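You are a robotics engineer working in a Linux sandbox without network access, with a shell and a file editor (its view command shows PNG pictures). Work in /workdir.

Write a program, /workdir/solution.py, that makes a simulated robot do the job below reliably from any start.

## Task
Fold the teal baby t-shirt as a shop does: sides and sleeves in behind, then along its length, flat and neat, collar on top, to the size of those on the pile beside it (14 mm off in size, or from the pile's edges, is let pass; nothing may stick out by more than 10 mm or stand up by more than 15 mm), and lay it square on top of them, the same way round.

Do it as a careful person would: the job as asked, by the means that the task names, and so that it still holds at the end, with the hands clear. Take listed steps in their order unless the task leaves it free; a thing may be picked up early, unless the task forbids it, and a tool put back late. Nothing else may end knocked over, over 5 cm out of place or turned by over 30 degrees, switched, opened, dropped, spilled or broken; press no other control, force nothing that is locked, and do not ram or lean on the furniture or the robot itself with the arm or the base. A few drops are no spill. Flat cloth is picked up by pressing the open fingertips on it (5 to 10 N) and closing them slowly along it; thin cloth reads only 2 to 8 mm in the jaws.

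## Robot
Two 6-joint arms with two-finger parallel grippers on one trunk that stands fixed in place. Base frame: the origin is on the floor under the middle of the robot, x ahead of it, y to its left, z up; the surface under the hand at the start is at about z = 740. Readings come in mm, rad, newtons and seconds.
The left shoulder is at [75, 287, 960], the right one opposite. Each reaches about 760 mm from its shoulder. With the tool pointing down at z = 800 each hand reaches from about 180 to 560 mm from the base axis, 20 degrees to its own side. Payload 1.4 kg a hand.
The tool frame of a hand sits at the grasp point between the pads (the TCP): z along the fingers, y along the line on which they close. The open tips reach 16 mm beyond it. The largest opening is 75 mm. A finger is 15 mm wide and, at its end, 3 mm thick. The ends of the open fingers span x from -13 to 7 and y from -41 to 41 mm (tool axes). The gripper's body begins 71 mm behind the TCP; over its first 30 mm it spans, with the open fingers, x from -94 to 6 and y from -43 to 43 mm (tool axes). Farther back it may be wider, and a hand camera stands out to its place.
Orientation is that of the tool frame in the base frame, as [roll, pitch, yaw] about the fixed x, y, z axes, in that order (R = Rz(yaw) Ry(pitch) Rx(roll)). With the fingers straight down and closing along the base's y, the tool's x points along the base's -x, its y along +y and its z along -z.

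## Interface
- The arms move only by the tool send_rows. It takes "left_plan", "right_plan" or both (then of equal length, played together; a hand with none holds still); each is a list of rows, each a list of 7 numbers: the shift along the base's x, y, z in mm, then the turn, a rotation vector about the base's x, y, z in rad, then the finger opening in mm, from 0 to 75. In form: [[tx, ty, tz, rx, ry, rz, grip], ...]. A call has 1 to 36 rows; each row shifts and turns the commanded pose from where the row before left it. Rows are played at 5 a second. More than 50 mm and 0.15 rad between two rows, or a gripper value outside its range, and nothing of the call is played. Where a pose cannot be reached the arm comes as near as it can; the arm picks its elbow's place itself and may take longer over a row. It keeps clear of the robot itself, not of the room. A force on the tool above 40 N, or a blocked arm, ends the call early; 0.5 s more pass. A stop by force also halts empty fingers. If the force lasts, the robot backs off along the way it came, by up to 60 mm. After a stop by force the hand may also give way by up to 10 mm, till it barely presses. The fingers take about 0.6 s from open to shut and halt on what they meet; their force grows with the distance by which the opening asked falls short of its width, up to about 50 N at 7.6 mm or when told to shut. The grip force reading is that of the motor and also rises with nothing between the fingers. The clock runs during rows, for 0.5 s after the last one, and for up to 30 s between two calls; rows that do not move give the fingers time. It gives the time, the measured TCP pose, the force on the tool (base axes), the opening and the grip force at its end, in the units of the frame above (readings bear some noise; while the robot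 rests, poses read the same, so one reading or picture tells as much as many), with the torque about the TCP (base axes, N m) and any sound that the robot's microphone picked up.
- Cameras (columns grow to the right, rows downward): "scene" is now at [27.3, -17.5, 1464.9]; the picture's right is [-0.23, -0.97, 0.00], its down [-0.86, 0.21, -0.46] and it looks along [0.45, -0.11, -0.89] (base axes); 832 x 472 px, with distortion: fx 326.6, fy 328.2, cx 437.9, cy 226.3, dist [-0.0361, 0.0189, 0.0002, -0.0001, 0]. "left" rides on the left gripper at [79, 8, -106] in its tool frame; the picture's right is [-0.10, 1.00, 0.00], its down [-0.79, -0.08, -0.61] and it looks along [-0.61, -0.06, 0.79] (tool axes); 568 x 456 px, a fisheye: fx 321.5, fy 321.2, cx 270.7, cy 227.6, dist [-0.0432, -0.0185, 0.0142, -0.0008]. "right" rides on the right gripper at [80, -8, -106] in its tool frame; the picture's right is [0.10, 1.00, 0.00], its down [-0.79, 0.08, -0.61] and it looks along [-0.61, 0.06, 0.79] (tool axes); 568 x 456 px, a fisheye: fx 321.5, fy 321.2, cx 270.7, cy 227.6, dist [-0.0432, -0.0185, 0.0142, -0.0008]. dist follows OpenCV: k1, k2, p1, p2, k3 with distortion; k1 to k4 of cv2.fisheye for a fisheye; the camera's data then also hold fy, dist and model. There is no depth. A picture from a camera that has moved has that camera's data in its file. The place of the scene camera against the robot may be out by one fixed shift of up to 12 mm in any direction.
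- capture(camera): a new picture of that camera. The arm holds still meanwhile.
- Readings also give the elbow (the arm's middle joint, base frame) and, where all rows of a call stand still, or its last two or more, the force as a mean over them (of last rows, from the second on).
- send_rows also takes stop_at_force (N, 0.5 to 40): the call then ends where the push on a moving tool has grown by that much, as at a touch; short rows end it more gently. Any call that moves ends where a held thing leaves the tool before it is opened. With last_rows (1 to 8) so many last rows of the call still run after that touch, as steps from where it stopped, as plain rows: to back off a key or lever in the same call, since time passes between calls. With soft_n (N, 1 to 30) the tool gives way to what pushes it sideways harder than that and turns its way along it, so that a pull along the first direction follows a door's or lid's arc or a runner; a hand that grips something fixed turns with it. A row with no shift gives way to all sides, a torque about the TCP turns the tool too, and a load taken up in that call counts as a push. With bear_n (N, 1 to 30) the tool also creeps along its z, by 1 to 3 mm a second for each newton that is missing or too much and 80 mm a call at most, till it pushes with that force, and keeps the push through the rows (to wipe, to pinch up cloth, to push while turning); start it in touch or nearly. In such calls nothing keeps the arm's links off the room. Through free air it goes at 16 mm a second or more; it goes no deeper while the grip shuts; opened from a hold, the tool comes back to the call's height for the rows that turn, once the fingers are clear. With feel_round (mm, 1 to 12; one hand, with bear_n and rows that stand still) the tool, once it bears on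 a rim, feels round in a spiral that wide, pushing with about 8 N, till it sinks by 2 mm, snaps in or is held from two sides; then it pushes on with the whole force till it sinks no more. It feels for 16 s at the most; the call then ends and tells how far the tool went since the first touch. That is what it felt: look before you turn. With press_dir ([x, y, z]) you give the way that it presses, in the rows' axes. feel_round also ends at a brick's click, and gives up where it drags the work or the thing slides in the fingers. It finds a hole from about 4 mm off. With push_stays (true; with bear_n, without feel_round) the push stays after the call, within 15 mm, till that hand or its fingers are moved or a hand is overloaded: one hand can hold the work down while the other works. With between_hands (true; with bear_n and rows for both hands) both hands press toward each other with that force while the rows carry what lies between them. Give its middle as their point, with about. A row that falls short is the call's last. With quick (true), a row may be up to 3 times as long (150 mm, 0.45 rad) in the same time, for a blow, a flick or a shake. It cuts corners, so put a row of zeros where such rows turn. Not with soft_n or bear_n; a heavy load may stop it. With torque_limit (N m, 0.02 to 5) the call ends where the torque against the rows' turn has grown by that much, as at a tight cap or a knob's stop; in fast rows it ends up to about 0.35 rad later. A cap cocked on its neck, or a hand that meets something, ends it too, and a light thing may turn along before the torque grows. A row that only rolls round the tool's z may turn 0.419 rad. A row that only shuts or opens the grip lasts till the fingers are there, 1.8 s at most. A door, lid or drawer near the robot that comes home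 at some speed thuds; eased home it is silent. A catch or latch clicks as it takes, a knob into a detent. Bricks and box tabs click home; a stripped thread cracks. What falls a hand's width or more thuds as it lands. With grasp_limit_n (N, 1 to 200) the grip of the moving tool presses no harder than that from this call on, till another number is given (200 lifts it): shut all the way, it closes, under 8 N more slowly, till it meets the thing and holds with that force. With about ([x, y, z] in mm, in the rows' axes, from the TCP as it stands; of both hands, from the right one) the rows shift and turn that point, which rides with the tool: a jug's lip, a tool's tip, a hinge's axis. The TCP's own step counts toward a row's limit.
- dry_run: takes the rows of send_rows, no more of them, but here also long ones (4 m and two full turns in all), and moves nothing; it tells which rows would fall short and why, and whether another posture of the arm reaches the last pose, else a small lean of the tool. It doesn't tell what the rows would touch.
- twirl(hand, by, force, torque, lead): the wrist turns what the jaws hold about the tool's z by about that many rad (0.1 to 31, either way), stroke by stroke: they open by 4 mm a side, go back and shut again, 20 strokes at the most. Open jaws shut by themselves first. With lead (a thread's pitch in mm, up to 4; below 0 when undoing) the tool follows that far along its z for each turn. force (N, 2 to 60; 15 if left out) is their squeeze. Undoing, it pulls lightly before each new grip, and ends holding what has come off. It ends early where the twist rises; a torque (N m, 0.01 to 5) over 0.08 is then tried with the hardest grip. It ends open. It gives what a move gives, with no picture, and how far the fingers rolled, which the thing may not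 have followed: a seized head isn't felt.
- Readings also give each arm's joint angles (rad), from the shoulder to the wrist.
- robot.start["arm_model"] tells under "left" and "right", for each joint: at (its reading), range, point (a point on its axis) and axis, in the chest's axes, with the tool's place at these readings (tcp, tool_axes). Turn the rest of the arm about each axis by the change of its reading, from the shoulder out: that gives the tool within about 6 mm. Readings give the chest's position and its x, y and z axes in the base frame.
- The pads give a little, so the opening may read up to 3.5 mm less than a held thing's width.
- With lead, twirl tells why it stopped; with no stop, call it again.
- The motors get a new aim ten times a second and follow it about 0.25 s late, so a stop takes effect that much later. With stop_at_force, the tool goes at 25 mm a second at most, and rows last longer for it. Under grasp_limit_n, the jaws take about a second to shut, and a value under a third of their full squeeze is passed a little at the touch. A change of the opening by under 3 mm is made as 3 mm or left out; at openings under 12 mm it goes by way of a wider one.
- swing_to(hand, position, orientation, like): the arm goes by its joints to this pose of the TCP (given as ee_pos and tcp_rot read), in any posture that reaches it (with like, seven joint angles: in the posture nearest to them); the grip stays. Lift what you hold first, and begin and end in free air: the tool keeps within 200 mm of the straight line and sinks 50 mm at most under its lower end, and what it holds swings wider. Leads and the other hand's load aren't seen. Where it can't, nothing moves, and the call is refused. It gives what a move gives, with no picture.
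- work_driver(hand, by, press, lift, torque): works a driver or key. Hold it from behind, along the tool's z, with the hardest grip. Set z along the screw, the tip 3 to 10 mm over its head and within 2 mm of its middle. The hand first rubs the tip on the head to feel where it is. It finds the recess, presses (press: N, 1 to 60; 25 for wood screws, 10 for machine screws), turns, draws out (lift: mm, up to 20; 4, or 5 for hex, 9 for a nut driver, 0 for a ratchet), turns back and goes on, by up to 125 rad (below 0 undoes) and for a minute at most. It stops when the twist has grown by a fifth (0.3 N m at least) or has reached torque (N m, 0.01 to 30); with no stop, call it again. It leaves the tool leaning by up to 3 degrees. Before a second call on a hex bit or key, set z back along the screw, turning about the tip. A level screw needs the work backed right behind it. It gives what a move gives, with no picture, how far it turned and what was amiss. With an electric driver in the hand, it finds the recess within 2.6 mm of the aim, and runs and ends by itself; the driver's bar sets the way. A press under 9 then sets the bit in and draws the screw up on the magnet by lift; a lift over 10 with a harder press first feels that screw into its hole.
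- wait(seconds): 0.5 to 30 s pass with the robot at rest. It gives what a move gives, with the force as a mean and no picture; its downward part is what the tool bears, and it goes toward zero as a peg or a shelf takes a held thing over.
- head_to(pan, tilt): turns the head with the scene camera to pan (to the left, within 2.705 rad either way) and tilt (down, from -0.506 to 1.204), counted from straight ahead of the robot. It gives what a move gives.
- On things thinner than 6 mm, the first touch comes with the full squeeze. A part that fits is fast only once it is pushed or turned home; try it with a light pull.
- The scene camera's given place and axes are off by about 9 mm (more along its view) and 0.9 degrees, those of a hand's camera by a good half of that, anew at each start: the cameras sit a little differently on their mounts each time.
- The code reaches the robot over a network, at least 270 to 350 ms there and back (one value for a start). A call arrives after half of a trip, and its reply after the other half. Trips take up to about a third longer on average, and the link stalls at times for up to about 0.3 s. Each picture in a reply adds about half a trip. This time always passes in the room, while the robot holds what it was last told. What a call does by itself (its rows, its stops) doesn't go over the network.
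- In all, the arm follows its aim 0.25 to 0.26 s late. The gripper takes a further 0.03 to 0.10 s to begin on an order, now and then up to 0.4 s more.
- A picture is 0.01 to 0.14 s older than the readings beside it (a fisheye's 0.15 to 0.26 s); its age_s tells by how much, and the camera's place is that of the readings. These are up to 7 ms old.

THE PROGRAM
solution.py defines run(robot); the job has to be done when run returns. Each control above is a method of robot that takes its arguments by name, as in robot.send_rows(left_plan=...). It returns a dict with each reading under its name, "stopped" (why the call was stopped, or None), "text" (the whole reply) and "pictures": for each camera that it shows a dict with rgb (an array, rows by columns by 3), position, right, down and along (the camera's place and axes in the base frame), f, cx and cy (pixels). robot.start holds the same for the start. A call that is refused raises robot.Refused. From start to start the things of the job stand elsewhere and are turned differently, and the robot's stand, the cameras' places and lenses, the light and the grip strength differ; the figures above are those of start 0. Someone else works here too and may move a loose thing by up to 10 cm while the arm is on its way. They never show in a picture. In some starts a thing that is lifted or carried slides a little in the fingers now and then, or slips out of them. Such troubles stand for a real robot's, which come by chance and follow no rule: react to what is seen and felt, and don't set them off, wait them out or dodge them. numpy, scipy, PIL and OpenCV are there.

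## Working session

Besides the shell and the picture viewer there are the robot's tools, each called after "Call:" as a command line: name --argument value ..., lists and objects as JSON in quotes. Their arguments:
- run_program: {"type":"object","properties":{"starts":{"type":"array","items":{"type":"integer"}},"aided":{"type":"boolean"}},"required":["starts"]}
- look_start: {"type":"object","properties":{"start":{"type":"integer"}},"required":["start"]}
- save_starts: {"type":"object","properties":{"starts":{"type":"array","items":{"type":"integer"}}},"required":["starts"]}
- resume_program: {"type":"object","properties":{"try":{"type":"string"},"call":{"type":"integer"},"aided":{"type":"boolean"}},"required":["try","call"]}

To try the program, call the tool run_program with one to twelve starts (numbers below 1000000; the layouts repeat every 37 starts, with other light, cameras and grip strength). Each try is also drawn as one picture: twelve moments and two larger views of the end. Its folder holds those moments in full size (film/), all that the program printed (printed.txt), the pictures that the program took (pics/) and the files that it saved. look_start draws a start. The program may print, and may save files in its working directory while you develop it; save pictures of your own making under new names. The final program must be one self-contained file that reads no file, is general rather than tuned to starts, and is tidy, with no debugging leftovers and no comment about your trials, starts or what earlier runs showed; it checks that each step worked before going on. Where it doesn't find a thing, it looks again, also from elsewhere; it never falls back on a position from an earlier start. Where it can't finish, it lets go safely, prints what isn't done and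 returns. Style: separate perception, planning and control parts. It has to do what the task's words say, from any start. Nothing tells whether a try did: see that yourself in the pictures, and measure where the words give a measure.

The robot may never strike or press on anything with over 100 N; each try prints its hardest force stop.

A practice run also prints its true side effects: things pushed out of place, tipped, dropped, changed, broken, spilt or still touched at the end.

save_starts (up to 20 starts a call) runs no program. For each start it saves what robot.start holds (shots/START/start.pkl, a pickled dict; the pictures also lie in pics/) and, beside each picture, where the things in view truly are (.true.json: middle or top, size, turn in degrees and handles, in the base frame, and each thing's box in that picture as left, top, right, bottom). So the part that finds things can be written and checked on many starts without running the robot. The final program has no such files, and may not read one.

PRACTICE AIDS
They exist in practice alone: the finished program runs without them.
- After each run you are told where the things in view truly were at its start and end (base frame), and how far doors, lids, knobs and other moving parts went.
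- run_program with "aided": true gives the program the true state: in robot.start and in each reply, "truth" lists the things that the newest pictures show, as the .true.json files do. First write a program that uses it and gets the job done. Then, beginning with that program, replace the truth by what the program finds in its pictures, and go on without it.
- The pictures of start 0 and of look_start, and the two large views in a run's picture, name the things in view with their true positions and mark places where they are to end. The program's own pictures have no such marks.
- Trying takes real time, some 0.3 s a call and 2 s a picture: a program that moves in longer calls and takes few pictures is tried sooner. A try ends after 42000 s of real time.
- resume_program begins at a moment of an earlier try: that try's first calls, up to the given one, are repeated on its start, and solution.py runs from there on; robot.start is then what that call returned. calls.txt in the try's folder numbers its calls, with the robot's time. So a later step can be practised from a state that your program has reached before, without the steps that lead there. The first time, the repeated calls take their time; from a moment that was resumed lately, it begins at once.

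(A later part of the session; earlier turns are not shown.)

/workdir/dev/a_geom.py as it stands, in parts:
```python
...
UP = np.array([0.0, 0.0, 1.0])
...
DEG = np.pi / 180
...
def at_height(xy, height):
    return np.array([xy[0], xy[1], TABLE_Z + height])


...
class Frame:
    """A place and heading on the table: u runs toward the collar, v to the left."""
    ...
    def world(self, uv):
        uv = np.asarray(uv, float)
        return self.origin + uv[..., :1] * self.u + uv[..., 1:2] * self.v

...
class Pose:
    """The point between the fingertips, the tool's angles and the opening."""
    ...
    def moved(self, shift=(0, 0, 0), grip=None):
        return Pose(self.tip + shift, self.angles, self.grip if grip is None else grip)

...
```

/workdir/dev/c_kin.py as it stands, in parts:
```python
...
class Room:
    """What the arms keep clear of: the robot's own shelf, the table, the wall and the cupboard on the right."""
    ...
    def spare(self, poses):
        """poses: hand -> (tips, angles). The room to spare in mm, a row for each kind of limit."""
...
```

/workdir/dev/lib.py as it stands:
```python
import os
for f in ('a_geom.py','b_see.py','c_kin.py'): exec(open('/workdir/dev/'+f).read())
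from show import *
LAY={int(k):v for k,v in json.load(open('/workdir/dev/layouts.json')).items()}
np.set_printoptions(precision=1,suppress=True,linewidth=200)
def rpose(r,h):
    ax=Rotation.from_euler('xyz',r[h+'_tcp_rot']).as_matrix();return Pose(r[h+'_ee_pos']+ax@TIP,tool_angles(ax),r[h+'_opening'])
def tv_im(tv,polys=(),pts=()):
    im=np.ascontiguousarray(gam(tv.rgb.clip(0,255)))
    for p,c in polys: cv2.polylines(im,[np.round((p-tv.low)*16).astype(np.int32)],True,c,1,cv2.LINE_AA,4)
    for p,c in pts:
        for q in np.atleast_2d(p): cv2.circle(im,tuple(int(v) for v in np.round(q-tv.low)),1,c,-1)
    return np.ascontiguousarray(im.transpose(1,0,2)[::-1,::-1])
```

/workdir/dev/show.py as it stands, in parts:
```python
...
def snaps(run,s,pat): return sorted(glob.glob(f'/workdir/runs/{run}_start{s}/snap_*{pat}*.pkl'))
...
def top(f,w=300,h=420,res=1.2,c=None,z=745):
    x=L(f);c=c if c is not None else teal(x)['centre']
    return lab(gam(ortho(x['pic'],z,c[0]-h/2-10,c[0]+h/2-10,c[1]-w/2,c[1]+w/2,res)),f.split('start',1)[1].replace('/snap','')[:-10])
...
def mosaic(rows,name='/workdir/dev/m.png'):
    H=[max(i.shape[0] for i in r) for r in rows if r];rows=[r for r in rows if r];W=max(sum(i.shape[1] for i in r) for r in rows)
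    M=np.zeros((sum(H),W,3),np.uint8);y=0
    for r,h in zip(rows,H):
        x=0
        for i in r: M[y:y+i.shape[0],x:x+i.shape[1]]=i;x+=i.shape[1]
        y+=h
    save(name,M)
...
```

```bash
cd /workdir/dev; cat > t3.py <<'E'
from lib import *
rows=[]
for s in (12,23,11):
    r=[]
    fs=snaps('012',s,'_held_scene')+snaps('012',s,'folded_scene')[1:]+snaps('012',s,'drawn_scene')+snaps('012',s,'hemheld_scene')+snaps('012',s,'packet_scene')
    for f in fs: r.append(top(f,300,400,1.0))
    rows.append(r)
mosaic(rows)
for k,v in sorted(LAY.items())[:1]: print(k,v)
E
python3 t3.py; grep -hE "^(drift|pinched|drawn|packet|slid)" ../runs/012_start{12,23,11}/log.txt | cut -c1-170
```

```text
0 {'centre': [453.0, -36.0], 'hem': [270.5, -33.5], 'ang': -0.016057014037251904, 'pivot': [391.0, -374.0], 'pile': [490.0, 307.0], 'pang': -0.12217304763960307}
slide [0. 0. 0.] {'0/0': 31, '0/25': 38, '10/0': 42, '10/25': 40}
pinched [-5.7 -0. ] [344.3   4.8] 100
drift [-4.9  7.6] [345.1   7.2] widths [[71.0, 72.0, 72.0, 75.0, 77.0], [135.0, 134.0, 134.0, 212.0, 133.0]]
pinched [ -5.2 -16.7] [344.7  -8.1] 100
drift [ -5.2 -18. ] [344.7  -9.2] widths [[71.0, 73.0, 74.0, 76.0, 77.0], [77.0, 77.0, 76.0, 75.0, 74.0]]
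drawn 13.9 [-81.6   4.8] 3.2 [2.7, 2.9]
packet [464.4  56.3] 14.6 [176.  158.2]
packet [361.7 371.7] 33.5 [182.1 159.5]
slide [0. 0. 0.] {'0/0': 33, '0/25': 44, '35/0': 51, '35/25': 52}
pinched [-5.7  8.1] [344.2  16.5] 94
drift [-5.5 11.6] [344.5  17.8] widths [[62.0, 64.0, 64.0, 63.0, 61.0], [136.0, 134.0, 134.0, 211.0, 131.0]]
pinched [ -5.8 -19.6] [344.1  -8.3] 97
drift [ -3.7 -21.7] [346.1  -8.6] widths [[62.0, 64.0, 65.0, 64.0, 61.0], [72.0, 72.0, 72.0, 73.0, 76.0]]
drawn 80.5 [-150.   -11.1] -0.0 [1.9, 0.0]
packet [446.  56.] 0.0 [181. 145.]
packet [437.3 405.6] -14.8 [202.  178.4]
slide [46.8 25.   0. ] {'62/0': 60, '62/25': 56, '46/0': 66, '46/25': 55}
slid [47.4 19. ] -0.0 83.8
pinched [-7.9 -3. ] [341.9   8. ] 99
drift [-3.5 10.1] [346.5   9.6] widths [[71.0, 71.0, 70.0, 69.0, 67.0], [135.0, 135.0, 135.0, 212.0, 130.0]]
pinched [-10.1 -15.3] [339.9 -11.1] 100
drift [ -6.3 -13.8] [343.7 -12.4] widths [[71.0, 72.0, 71.0, 70.0, 67.0], [73.0, 76.0, 78.0, 83.0, 87.0]]
drawn -23.6 [-35.6 -12.6] 3.8 [2.7, 1.7]
packet [443.  -19.2] -2.3 [176.1 154.6]
packet [326.9 327.9] 1.9 [175.4 202. ]
```

View /workdir/dev/m.png

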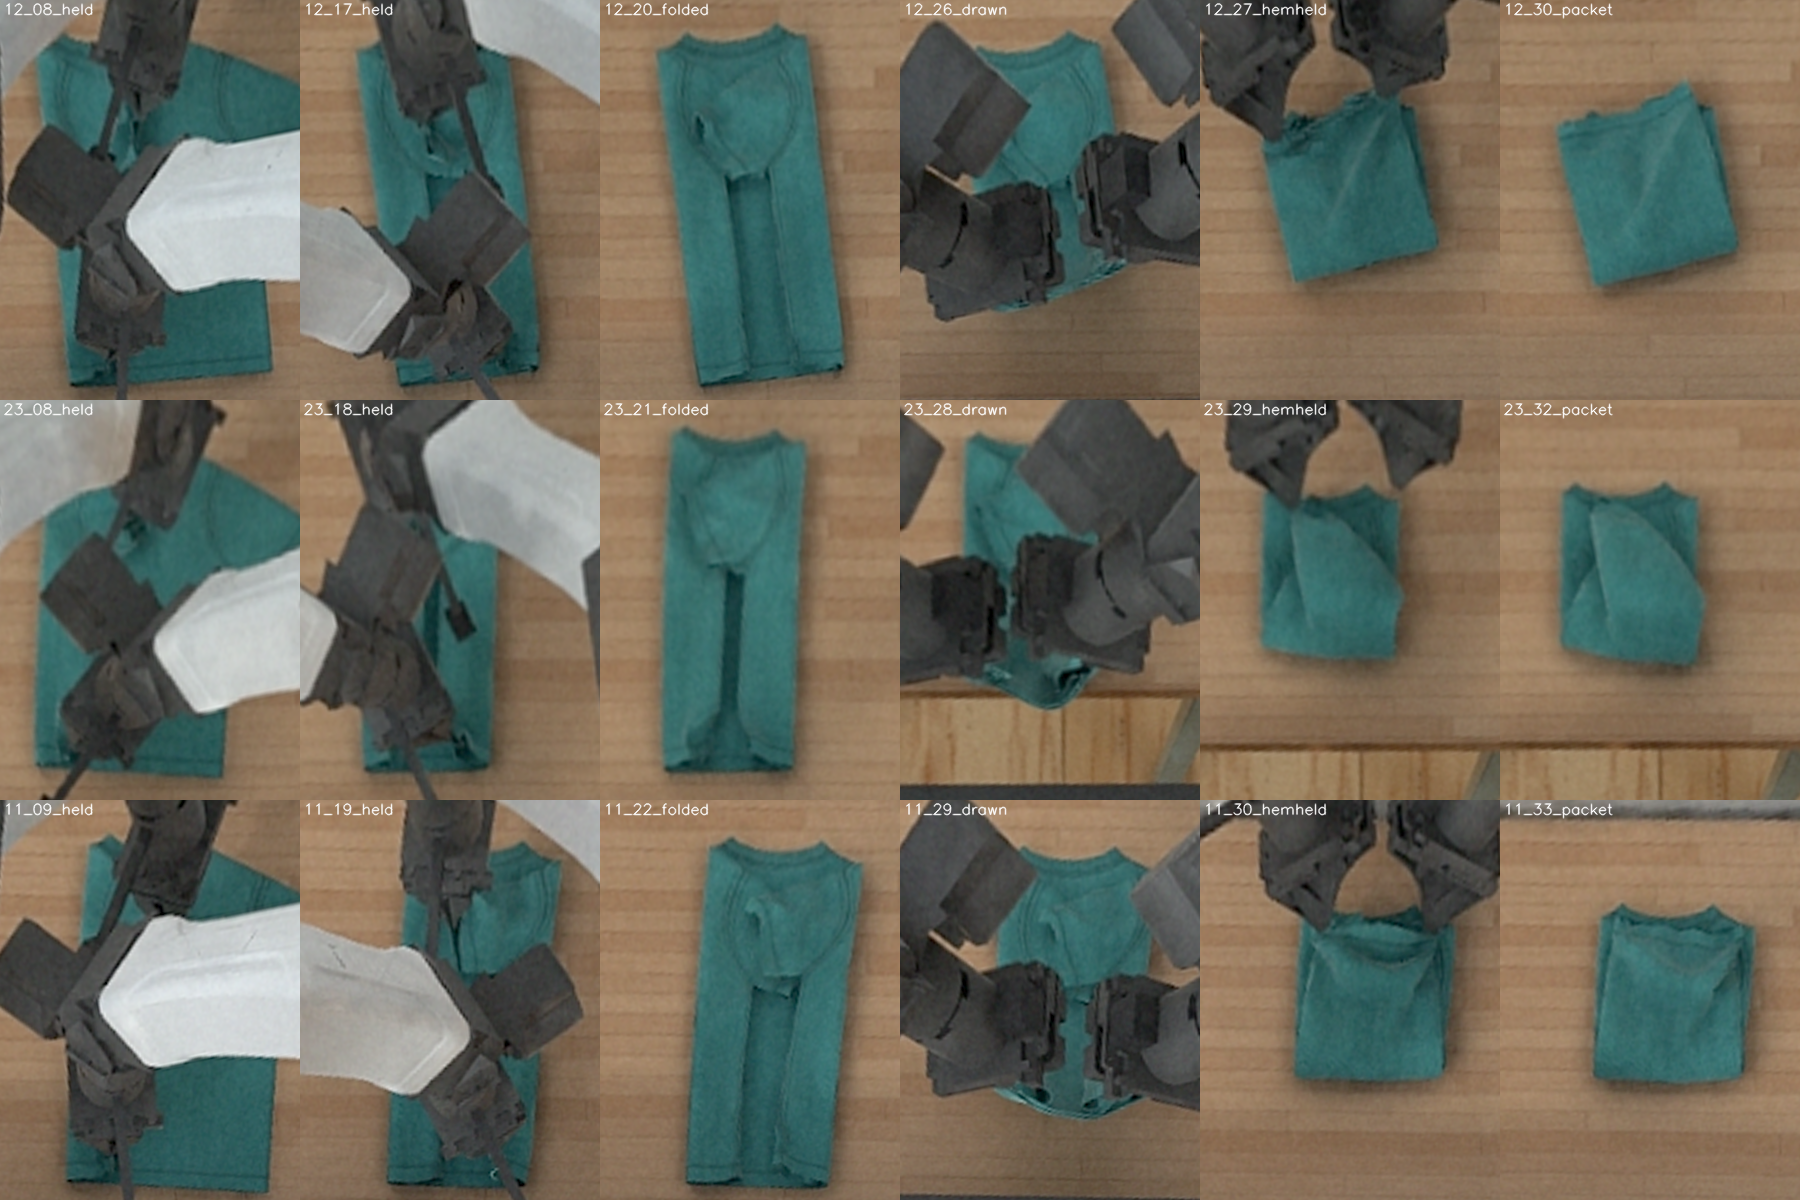

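```bash
cd /workdir/dev; cat > t3.py <<'E'
from lib import *
exec(open('d_plan.py').read())
def sp(room,poses,h='left'):
    a=room.spare({h:(np.array([q.tip for q in poses]),np.array([q.angles for q in poses]))});i,j=np.unravel_index(a.argmin(),a.shape)
    return a.min(),['R','F','T','B','S'][i]+str(j)
WAY=[(-175,-36,0),(-171,-14,3),(-140,25,12),(-90,58,22),(-25,70,34),(20,84,42),(55,104,49),(85,110,54),(115,92,59),(135,66,63),(150,40,66),(160,12,68)]
for k,v in sorted(LAY.items()):
    far,right=v['pivot'][0]+337,v['pivot'][1]+75;room=Room(far,right);P=Frame(v['pile'],v['pang'])
    K=Frame(P.world([0,-188]),P.angle);c=K.world(np.array([(-89,-81),(89,-81),(89,81),(-89,81)]))
    out=[]
    for T in (1,.8):
      res=[]
      for lean in (0,10,-10,20,-20,30,40):
        poses=[Pose(at_height(P.world([0,-82+a]),40+b),[P.angle,lean*DEG,-t*T*DEG],0) for a,b,t in WAY]
        poses+=[poses[0].moved(40*UP),poses[-1].moved(np.append(P.v*30,10))]
        res.append((*sp(room,poses),lean))
      ok=[r for r in res if r[0]>=4];r=ok[0] if ok else max(res)
      out.append('lean %3d %4.0f %-4s'%(r[2],r[0],r[1]))
    print('%2d hem %3.0f gap %3.0f pile %3.0f %3.0f %3.0f | stage wall %3.0f near %3.0f |'%(k,v['hem'][0],far-v['hem'][0]-354,*v['pile'],v['pang']/DEG,far-c[:,0].max(),c[:,0].min()-(far-490)),*out)
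E
python3 t3.py
```

```text
 0 hem 270 gap 104 pile 490 307  -7 | stage wall 163 near 131 | lean  40   11 T11  lean  30   28 R13 
 1 hem 194 gap 130 pile 379 389 -26 | stage wall 266 near  -7 | lean  40 -146 R13  lean  40 -101 R13 
 2 hem 180 gap  94 pile 388 292  22 | stage wall  57 near 208 | lean  10   10 F0   lean  10   10 F0  
 3 hem 234 gap  90 pile 378 339  -4 | stage wall 219 near  82 | lean  40   11 T11  lean  20   23 R13 
 4 hem 214 gap 110 pile 350 312  16 | stage wall 168 near 106 | lean  10   14 T11  lean   0   36 T11 
 5 hem 351 gap  73 pile 511 472  12 | stage wall 124 near 158 | lean  40   11 T11  lean  40   13 T0  
 6 hem 242 gap  82 pile 418 396  32 | stage wall  42 near 211 | lean  20   14 F0   lean  20   14 F0  
 7 hem 255 gap  69 pile 384 423  -2 | stage wall 209 near  98 | lean  40  -46 R13  lean  40   13 T0  
 8 hem 228 gap  96 pile 362 410   3 | stage wall 213 near  91 | lean  40    8 R13  lean  30   33 T11 
 9 hem 180 gap  94 pile 413 352  28 | stage wall  10 near 247 | lean  30   13 T11  lean  30   21 F0  
10 hem 236 gap  88 pile 335 402  15 | stage wall 187 near  89 | lean  30   13 T11  lean  10   16 R13 
11 hem 182 gap  92 pile 304 364 -14 | stage wall 264 near  15 | lean  40  -51 B12  lean  20  -39 B0  
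12 hem 284 gap  40 pile 349 367  22 | stage wall 146 near 119 | lean  10   11 R13  lean   0   33 R13 
13 hem 280 gap  44 pile 383 371   2 | stage wall 197 near 110 | lean  40   11 T11  lean  20   23 R13 
14 hem 279 gap  95 pile 468 322  11 | stage wall 121 near 163 | lean  20   15 T11  lean  10    8 R12 
15 hem 274 gap 100 pile 485 287   7 | stage wall 122 near 172 | lean  20   15 T11  lean  20   27 R12 
16 hem 283 gap  91 pile 492 455 -19 | stage wall 187 near  82 | lean  40 -147 R13  lean  40 -109 R13 
17 hem 238 gap  86 pile 362 353  24 | stage wall 125 near 136 | lean  10   16 T11  lean   0   36 T11 
18 hem 242 gap  82 pile 336 426  -7 | stage wall 267 near  27 | lean  40  -84 R13  lean  40  -30 B12 
19 hem 253 gap  71 pile 332 422   0 | stage wall 257 near  55 | lean  40  -33 R13  lean  30    7 B0  
20 hem 314 gap 110 pile 435 351  12 | stage wall 200 near  82 | lean  20   15 T11  lean  10   36 R13 
21 hem 254 gap  70 pile 354 328   6 | stage wall 207 near  89 | lean  20   13 R13  lean  10   37 T11 
22 hem 198 gap  76 pile 381 300 -20 | stage wall 200 near  67 | lean  40  -33 B12  lean  30  -23 B0  
23 hem 351 gap  73 pile 439 404 -10 | stage wall 270 near  17 | lean  40  -95 R13  lean  40    6 R13 
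24 hem 306 gap 118 pile 457 469   6 | stage wall 204 near  92 | lean  40  -38 R13  lean  40   13 T0  
25 hem 328 gap  46 pile 399 333  20 | stage wall 153 near 114 | lean  10   16 T11  lean   0   13 R12 
26 hem 262 gap  62 pile 371 417  14 | stage wall 156 near 123 | lean  30   13 T11  lean  20   36 T11 
27 hem 180 gap  94 pile 291 287   4 | stage wall 229 near  72 | lean  10    4 T11  lean   0   31 B11 
28 hem 221 gap  53 pile 345 346  -2 | stage wall 198 near 109 | lean  40    1 B12  lean  20   26 B0  
29 hem 234 gap  90 pile 434 357  -6 | stage wall 167 near 129 | lean  40   11 T11  lean  30   30 R13 
30 hem 340 gap  84 pile 549 410  -5 | stage wall 150 near 149 | lean  40  -66 R13  lean  40  -32 R13 
31 hem 214 gap 110 pile 426 323  -4 | stage wall 171 near 130 | lean  30    9 R13  lean  20   26 R13 
32 hem 207 gap 117 pile 378 338  22 | stage wall 117 near 148 | lean  10   16 T11  lean   0   29 R12 
33 hem 275 gap  99 pile 376 248   6 | stage wall 235 near  61 | lean  10   16 T11  lean   0   29 R12 
34 hem 273 gap  51 pile 402 294  15 | stage wall 120 near 156 | lean  10   16 T11  lean   0    8 R12 
35 hem 178 gap  96 pile 311 286 -24 | stage wall 279 near -18 | lean  30  -42 B1   lean  10  -21 R13 
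36 hem 272 gap  52 pile 430 385   4 | stage wall 140 near 161 | lean  40   11 T11  lean  20    9 R13 
```

```bash
cd /workdir/dev; cat > t3.py <<'E'
from lib import *
exec(open('d_plan.py').read())
def sp(room,poses,h='left'):
    a=room.spare({h:(np.array([q.tip for q in poses]),np.array([q.angles for q in poses]))});i,j=np.unravel_index(a.argmin(),a.shape)
    return a.min(),['R','F','T','B','S'][i]+str(j)
WAY=[(-175,-36,0),(-171,-14,3),(-140,25,12),(-90,58,22),(-25,70,34),(20,84,42),(55,104,49),(85,110,54),(115,92,59),(135,66,63),(150,40,66),(160,12,68)]
for k,v in sorted(LAY.items(),key=lambda kv:kv[1]['pang']):
    far,right=v['pivot'][0]+337,v['pivot'][1]+75;room=Room(far,right);P=Frame(v['pile'],v['pang'])
    out=[]
    for T in (66,55,45,35):
      res=[]
      for psi in (0,10,20,30,40):
       for lean in (0,10,-10,20,30):
        poses=[Pose(at_height(P.world([0,-82+a]),40+b),[P.angle+psi*DEG*min(t/25-1,1),lean*DEG,-t*T/68*DEG],0) for a,b,t in WAY]
        poses+=[poses[0].moved(40*UP),poses[-1].moved(-20*poses[-1].axes[:,2])]
        res.append((*sp(room,poses),psi,lean))
      ok=[r for r in res if r[0]>=3];r=min(ok,key=lambda r:r[2]**2+.4*r[3]**2) if ok else max(res)
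      out.append('| %2d %3d %4.0f %-3s'%(r[2],r[3],r[0],r[1]))
    if v['pang']<8*DEG or k in (5,6,9): print('%2d pile %3.0f %3.0f %3.0f '%(k,*v['pile'],v['pang']/DEG),*out)
E
python3 t3.py
```

```text
 1 pile 379 389 -26  | 30  30    4 B1  | 30  20   14 B1  | 30  10   22 R13 | 20  10   11 B0 
35 pile 311 286 -24  | 40   0    2 B0  | 30 -10    3 R13 | 20 -10   13 R13 |  0 -10   14 B0 
22 pile 381 300 -20  | 20  20   14 B0  | 20  10   29 B0  | 10  10   18 B0  |  0   0    4 R13
16 pile 492 455 -19  | 40  30   16 T11 | 40  30   32 T11 | 30  30   23 R13 | 20  30    8 R13
11 pile 304 364 -14  | 40   0    6 R13 | 30   0    8 B0  | 30   0    8 B0  | 10 -10   12 R13
23 pile 439 404 -10  | 20  30   16 T11 | 10  30   28 R13 | 10  20   15 R13 | 10  10    3 R13
 0 pile 490 307  -7  | 10  20   15 R13 | 10  20   35 T11 | 10  10   13 R13 |  0  10    4 R13
18 pile 336 426  -7  | 30  20   18 T11 | 20  20    9 B1  | 20  10   27 B0  |  0  10   15 B0 
29 pile 434 357  -6  | 10  30   16 T11 | 10  20   35 T11 | 10  10   28 R13 |  0  10   27 R13
30 pile 549 410  -5  | 20  30   16 T11 | 20  30   32 T11 | 10  30    6 R13 | 10  30   24 R11
 3 pile 378 339  -4  | 10  20   18 T11 | 10  10   33 R13 |  0  10   37 R13 |  0   0   33 R13
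31 pile 426 323  -4  | 10  20   18 T11 | 10  10   35 R13 |  0  10   29 R13 |  0   0   12 R13
 7 pile 384 423  -2  | 10  30    7 R13 | 10  20   13 R13 | 10  10    9 R13 |  0  10   22 R13
28 pile 345 346  -2  | 10  20   18 T11 |  0  10    3 R13 |  0   0   10 R13 |  0   0   45 T0 
19 pile 332 422   0  | 10  30    9 R13 | 10  20   24 B0  | 10  10   32 R13 |  0   0   10 R13
13 pile 383 371   2  | 10  20   18 T11 | 10  10   32 R13 |  0  10   35 R13 |  0   0   29 R13
 8 pile 362 410   3  | 10  30   16 T11 |  0  20    4 R13 |  0  10   12 R13 |  0   0   14 R13
27 pile 291 287   4  |  0   0    4 R13 |  0   0   32 B11 |  0   0   29 B11 |  0   0   34 B11
36 pile 430 385   4  | 10  20   18 T11 | 10  10   19 R13 |  0  10   12 R13 |  0  10   45 R13
21 pile 354 328   6  | 10  10   19 T11 |  0   0    7 R13 |  0   0   45 T0  |  0   0   45 T0 
24 pile 457 469   6  | 10  30   13 R13 | 10  30   32 T11 | 10  20   17 R13 |  0  20   11 R13
33 pile 376 248   6  |  0   0   15 R13 |  0   0   29 R12 |  0   0   29 R12 |  0   0   29 R12
15 pile 485 287   7  |  0  20   18 T11 |  0  20   27 R12 |  0  20   27 R12 |  0  20   27 R12
 5 pile 511 472  12  | 10  30   16 T11 | 10  30   32 T11 | 10  20   13 R13 | 10  20   28 R13
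 9 pile 413 352  28  |  0  30   16 T11 |  0  30   21 F0  |  0  30   21 F0  |  0  30   21 F0 
 6 pile 418 396  32  |  0  20   14 F0  |  0  20   14 F0  |  0  20   14 F0  |  0  20   14 F0 
```

```bash
cd /workdir/runs; grep -l "left the tool" */log.txt; for f in $(grep -l "left the tool" */log.txt); do echo $f; grep -B7 -m1 "left the tool" $f | grep -v TRUE | cut -c1-230 | tail -4; done; cat ../dev/fake.py
```

```text
008_start7/log.txt
009_start0/log.txt
011_start30/log.txt
008_start7/log.txt
 t83.9 w1903 n7 bear_n,press_dir |l tip [521 48 742] err [-2.7 1.6 -0.7] r[0 0 0] F [-4 2 10] op 38.4 
 t86.4 w1983 n7 bear_n,press_dir |l tip [512 45 742] err [ 5.2 -0.8 -0.6] r[-0 -1 -0] F [-5 4 8] op 1.0 
 t89.7 w2073 n11 |l tip [431 43 948] err [-2.1 1 -4.3] r[-0 0 -0] F [ 8 -4 3] op 0.7 
 t92.0 w2142 n28 |l tip [429 46 948] err [ 142.3 -379.6  7.3] r[ -15 -22 -172] F [ 2 -2 1] op 0.0 |r tip [ 203 -236 975] err [ -87.5 -302.8  95.2] r[-11 29 -41] F [ 0 0 -1] op 40.1 stopped in row 1 (left hand): the held thing left
009_start0/log.txt
 t12.8 w28 n4 |l tip [493 151 754] err [0.5 1.6 1.6] r[ 0 -0 -0] F [-0 -1 2] op 31.9 
 t14.8 w37 n7 bear_n,press_dir |l tip [493 150 741] err [ 0.4  0.6 -11.5] r[ 0 -0 -0] F [ 4 0 10] op 31.9 
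 t17.7 w66 n9 bear_n,press_dir |l tip [498 135 740] err [ -0.2  0.4 -10.3] r[-1 0 -0] F [-7 2 6] op 1.3 
 t20.6 w115 n12 |l tip [499 46 828] err [-3.1 98.5 72.7] r[-13 21 10] F [ 5 -3 0] op 0.0 stopped in row 6 (left hand): the held thing left the tool; the commanded pose is now the measured one
011_start30/log.txt
 t54.4 w597 n7 |r tip [ 520 -114 746] err [-0.4 0.6 3.4] r[-0 -0 0] F [ 0 -1 2] op 27.5 
 t56.3 w613 n19 stop_at_force |r tip [ 518 -114 738] err [-2.3 0.4 23 ] r[-0 0 0] F [ 4 1 -1] op 27.5 stopped in row 6 (right hand): the force on the tool changed by as much as was asked; the commanded pose now lies on the row's l
      ["stopped in row 6 (right hand): the force on the tool changed by as much as was asked; the commanded pose now lies on the row's line, as far along as the tool got"]
 t59.0 w653 n11 bear_n,press_dir |r tip [ 517 -118 737] err [-4.8 -6.2 -1.7] r[-1 1 0] F [-0 0 2] op 5.7 stopped in row 8 (right hand): the held thing left the tool; the commanded pose is now the measured one
"""Kinematic stand-in with crude cloth and pictures: checks row limits, reach, and that the program runs through."""
from lib import *
import sys
Rot=Rotation
class Refused(Exception): pass
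def cloud(shape):
    lo=shape.min(0);m=np.zeros((np.ptp(shape,axis=0)+2).astype(int)[::-1],np.uint8);cv2.fillPoly(m,[np.round(shape-lo).astype(np.int32)],1)
    return np.argwhere(m)[:,::-1]+lo
class Fake:
    Refused=Refused
    def __init__(s,i):
        s.start=start(i);s.l=l=LAY[i]
        s.start['truth']=json.load(open(f'/workdir/shots/{i}/pics/000_scene.true.json'))['things']
        s.r=dict(s.start); s.t=0
        s.p={h:np.array(s.r[h+'_ee_pos']) for h in HANDS};s.R={h:Rot.from_euler('xyz',s.r[h+'_tcp_rot']) for h in s.p};s.g={h:75 for h in s.p}
        s.c=Frame(l['hem'],l['ang']).world(cloud(SHIRT));s.y=Frame(l['pile'],l['pang']).world(cloud(FOLDED));s.hold={};s.z=3;s.folds=0;s.worst=(99,)
        s.room=Room(l['pivot'][0]+337,l['pivot'][1]+75);s.calls=0;s.hook=None
    def tip(s,h): return s.p[h]+s.R[h].as_matrix()@TIP
    def out(s):
        r=dict(s.r);r['time_s']=s.t;r['text']='';r['stopped']=None;s.calls+=1
        for h in s.p: r[h+'_ee_pos']=s.p[h]+[0,0,max(742-s.tip(h)[2],0)];r[h+'_tcp_rot']=s.R[h].as_euler('xyz');r[h+'_opening']=max(s.g[h],3.5 if h in s.hold else 0);r[h+'_force']=[0,0,0]
        if s.hook: s.hook(s)
        return r
    def cloth(s,was):
        for h in HANDS:
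            t=s.tip(h)
            if s.g[h]<1 and h not in s.hold and t[2]<800 and np.linalg.norm(s.c-t[:2],axis=1).min()<10: s.hold[h]=dict(at=t[:2].copy(),high=False,yaw=tool_angles(s.R[h].as_matrix())[0])
        for h,k in s.hold.items(): k['high']|=s.tip(h)[2]>770
        low=[h for h,k in s.hold.items() if not k['high'] and np.linalg.norm(s.tip(h)[:2]-was[h][:2])>.5 and abs(s.tip(h)[2]-was[h][2])<6]
        if False:
            d=np.mean([s.tip(h)[:2]-was[h][:2] for h in low],0);s.c+=d
            for k in s.hold.values(): k['at']+=d
        if s.folds==2 and len(s.hold)==2:
            t=np.mean([s.tip(h) for h in HANDS],0);a=np.mean([k['at'] for k in s.hold.values()],0);u=unit(s.c.mean(0)-a);H=t[2]-740
            d=(a-t[:2])@u+H*H/260
            if d>0 and H<128: 
                s.c-=d*u
                for k in s.hold.values(): k['at']-=d*u
        done=[h for h in s.hold if s.g[h]>8]
        if done:
            a=np.mean([s.hold[h]['at'] for h in done],0);b=np.mean([s.tip(h)[:2] for h in done],0)
            if s.hold[done[0]]['high']:
                if s.folds<3:
                    n=unit(b-a);d=(s.c-(a+b)/2)@n+3.5;s.c=s.c-2*np.minimum(d,0)[:,None]*n+(d<0)[:,None]*7*n*np.minimum(-d/15,1)[:,None]
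                else:
                    n=closing_line([s.hold[done[0]]['yaw']]);e=s.c-a;e-=2*(e@n)[:,None]*n
                    s.c=Frame(b,tool_angles(s.R[done[0]].as_matrix())[0]-s.hold[done[0]]['yaw']).world(e);s.z=52
                s.folds+=1
            for h in done: del s.hold[h]
    def send_rows(s,left_plan=None,right_plan=None,**k):
        q=3 if k.get('quick') else 1
        if left_plan and right_plan: assert len(left_plan)==len(right_plan)
        n=len(left_plan or right_plan);assert 1<=n<=36
        for j in range(n):
            was={h:s.tip(h) for h in HANDS}
            for h,pl in(('left',left_plan),('right',right_plan)):
                if pl is None: continue
                r=pl[j];assert np.linalg.norm(r[:3])<=50*q and np.linalg.norm(r[3:6])<=.15*q and 0<=r[6]<=75,(h,r)
                s.p[h]=s.p[h]+r[:3];s.R[h]=Rot.from_rotvec(r[3:6])*s.R[h];s.g[h]=r[6]
            if k.get('stop_at_force') and any(pl and s.tip(h)[2]<742 for h,pl in(('left',left_plan),('right',right_plan))):
                s.t+=j*.2+.85;return dict(s.out(),stopped='touch')
            s.cloth(was)
            a=s.room.spare({h:(s.tip(h)[None],tool_angles(s.R[h].as_matrix())[None]) for h in HANDS})[:,0]
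            names=[h[0]+m for h in HANDS for m in('Reach','Furn','Table','Body','Fold')]+['AA','AA','HH']
            s.worst=min(s.worst,(round(a.min()),names[a.argmin()],round(s.t),j))
        if k.get('bear_n'):
            for h,pl in(('left',left_plan),('right',right_plan)):
                if pl and min(abs(s.g[h]-24),abs(s.g[h]-56))<.1: s.c+=np.sum(pl,0)[:2]
            for h,pl in(('left',left_plan),('right',right_plan)):
                if pl: s.p[h][2]+=736-s.tip(h)[2]+abs(s.R[h].as_matrix()[2,1])*s.g[h]/2
        s.t+=n*.2+.85;return s.out()
    def head_to(s,**k): s.t+=1.5;return s.out()
    def wait(s,seconds): s.t+=seconds;return s.out()
    def capture(s,camera):
        s.t+=.4;p=dict(s.start['pictures'][camera]);p['dist']=np.zeros(5)
        if camera=='scene':
            a=np.array([np.cos(.2)*np.cos(1.05),np.sin(.2)*np.cos(1.05),-np.sin(1.05)]);r=np.array([np.sin(.2),-np.cos(.2),0]);p.update(along=a,right=r,down=np.cross(a,r),position=np.array([28,0,1465.]))
        else:
            R=s.R[camera].as_matrix();k=SIDE[camera]
            p.update(position=s.p[camera]+R@[79,8*k,-106],right=R@[-.1*k,.995,0],down=R@[-.79,-.08*k,-.61],along=R@[-.61,-.06*k,.79])
        H,W=p['rgb'].shape[:2];u,v=np.meshgrid((np.arange(W)-p['cx'])/p['f'],(np.arange(H)-p['cy'])/p['fy'])
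        if camera!='scene': r=np.hypot(u,v)+1e-9;u,v=u*np.tan(r)/r,v*np.tan(r)/r
        d=p['along']+u[...,None]*p['right']+v[...,None]*p['down'];im=np.full((H,W,3),120,np.uint8)
        def hit(z): return p['position'][:2]+d[...,:2]*((740+z-p['position'][2])/np.minimum(d[...,2],-1e-3))[...,None]
        x=hit(0);im[(x[...,0]<s.room.far)&(x[...,1]>s.room.right)&(x[...,1]<s.room.right+750)]=(135,100,72)
        for pts,z,c in((s.y,32,(140,118,48)),(s.c,s.z,(30,80,80))):
            m=np.zeros((1400,1400),np.uint8);q=np.round(pts+[0,500]).astype(int).clip(0,1399);m[q[:,1],q[:,0]]=1;m=cv2.morphologyEx(m,cv2.MORPH_CLOSE,np.ones((3,3),np.uint8))
            im[cv2.remap(m,(hit(z)+[0,500]).astype(np.float32),None,cv2.INTER_NEAREST)>0]=c
        if camera=='scene': im[hit(122)[...,0]<157]=35
        else:
            for k in(1,-1): cv2.fillPoly(im,[np.round(project(p,s.p[camera]+np.array([(x,k*(s.g[camera]/2+y),z) for x,y,z in[(6,0,11),(6,2.5,11),(6,25,-55),(-8,0,-50)]])@R.T)).astype(np.int32)],(50,50,50))
        p['rgb']=im
        return dict(pictures={camera:p},truth=s.start['truth'],stopped=None,text='')
if __name__=='__main__':
    for i in sys.argv[1:]:
        os.makedirs('/tmp/fk/'+i,exist_ok=True);os.chdir('/tmp/fk/'+i);os.system('rm -f snap*')
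        g={};exec(compile(open('/workdir/solution.py').read(),'/workdir/solution.py','exec'),g);f=Fake(int(i));t0=time.process_time();g['run'](f)
        P=Frame(f.l['pile'],f.l['pang']);q=P.local(f.c)
        print(i,'t %.0f cpu %.0f'%(f.t,time.process_time()-t0),'worst',f.worst,'box',q.min(0).round(),q.max(0).round(),flush=True)
```

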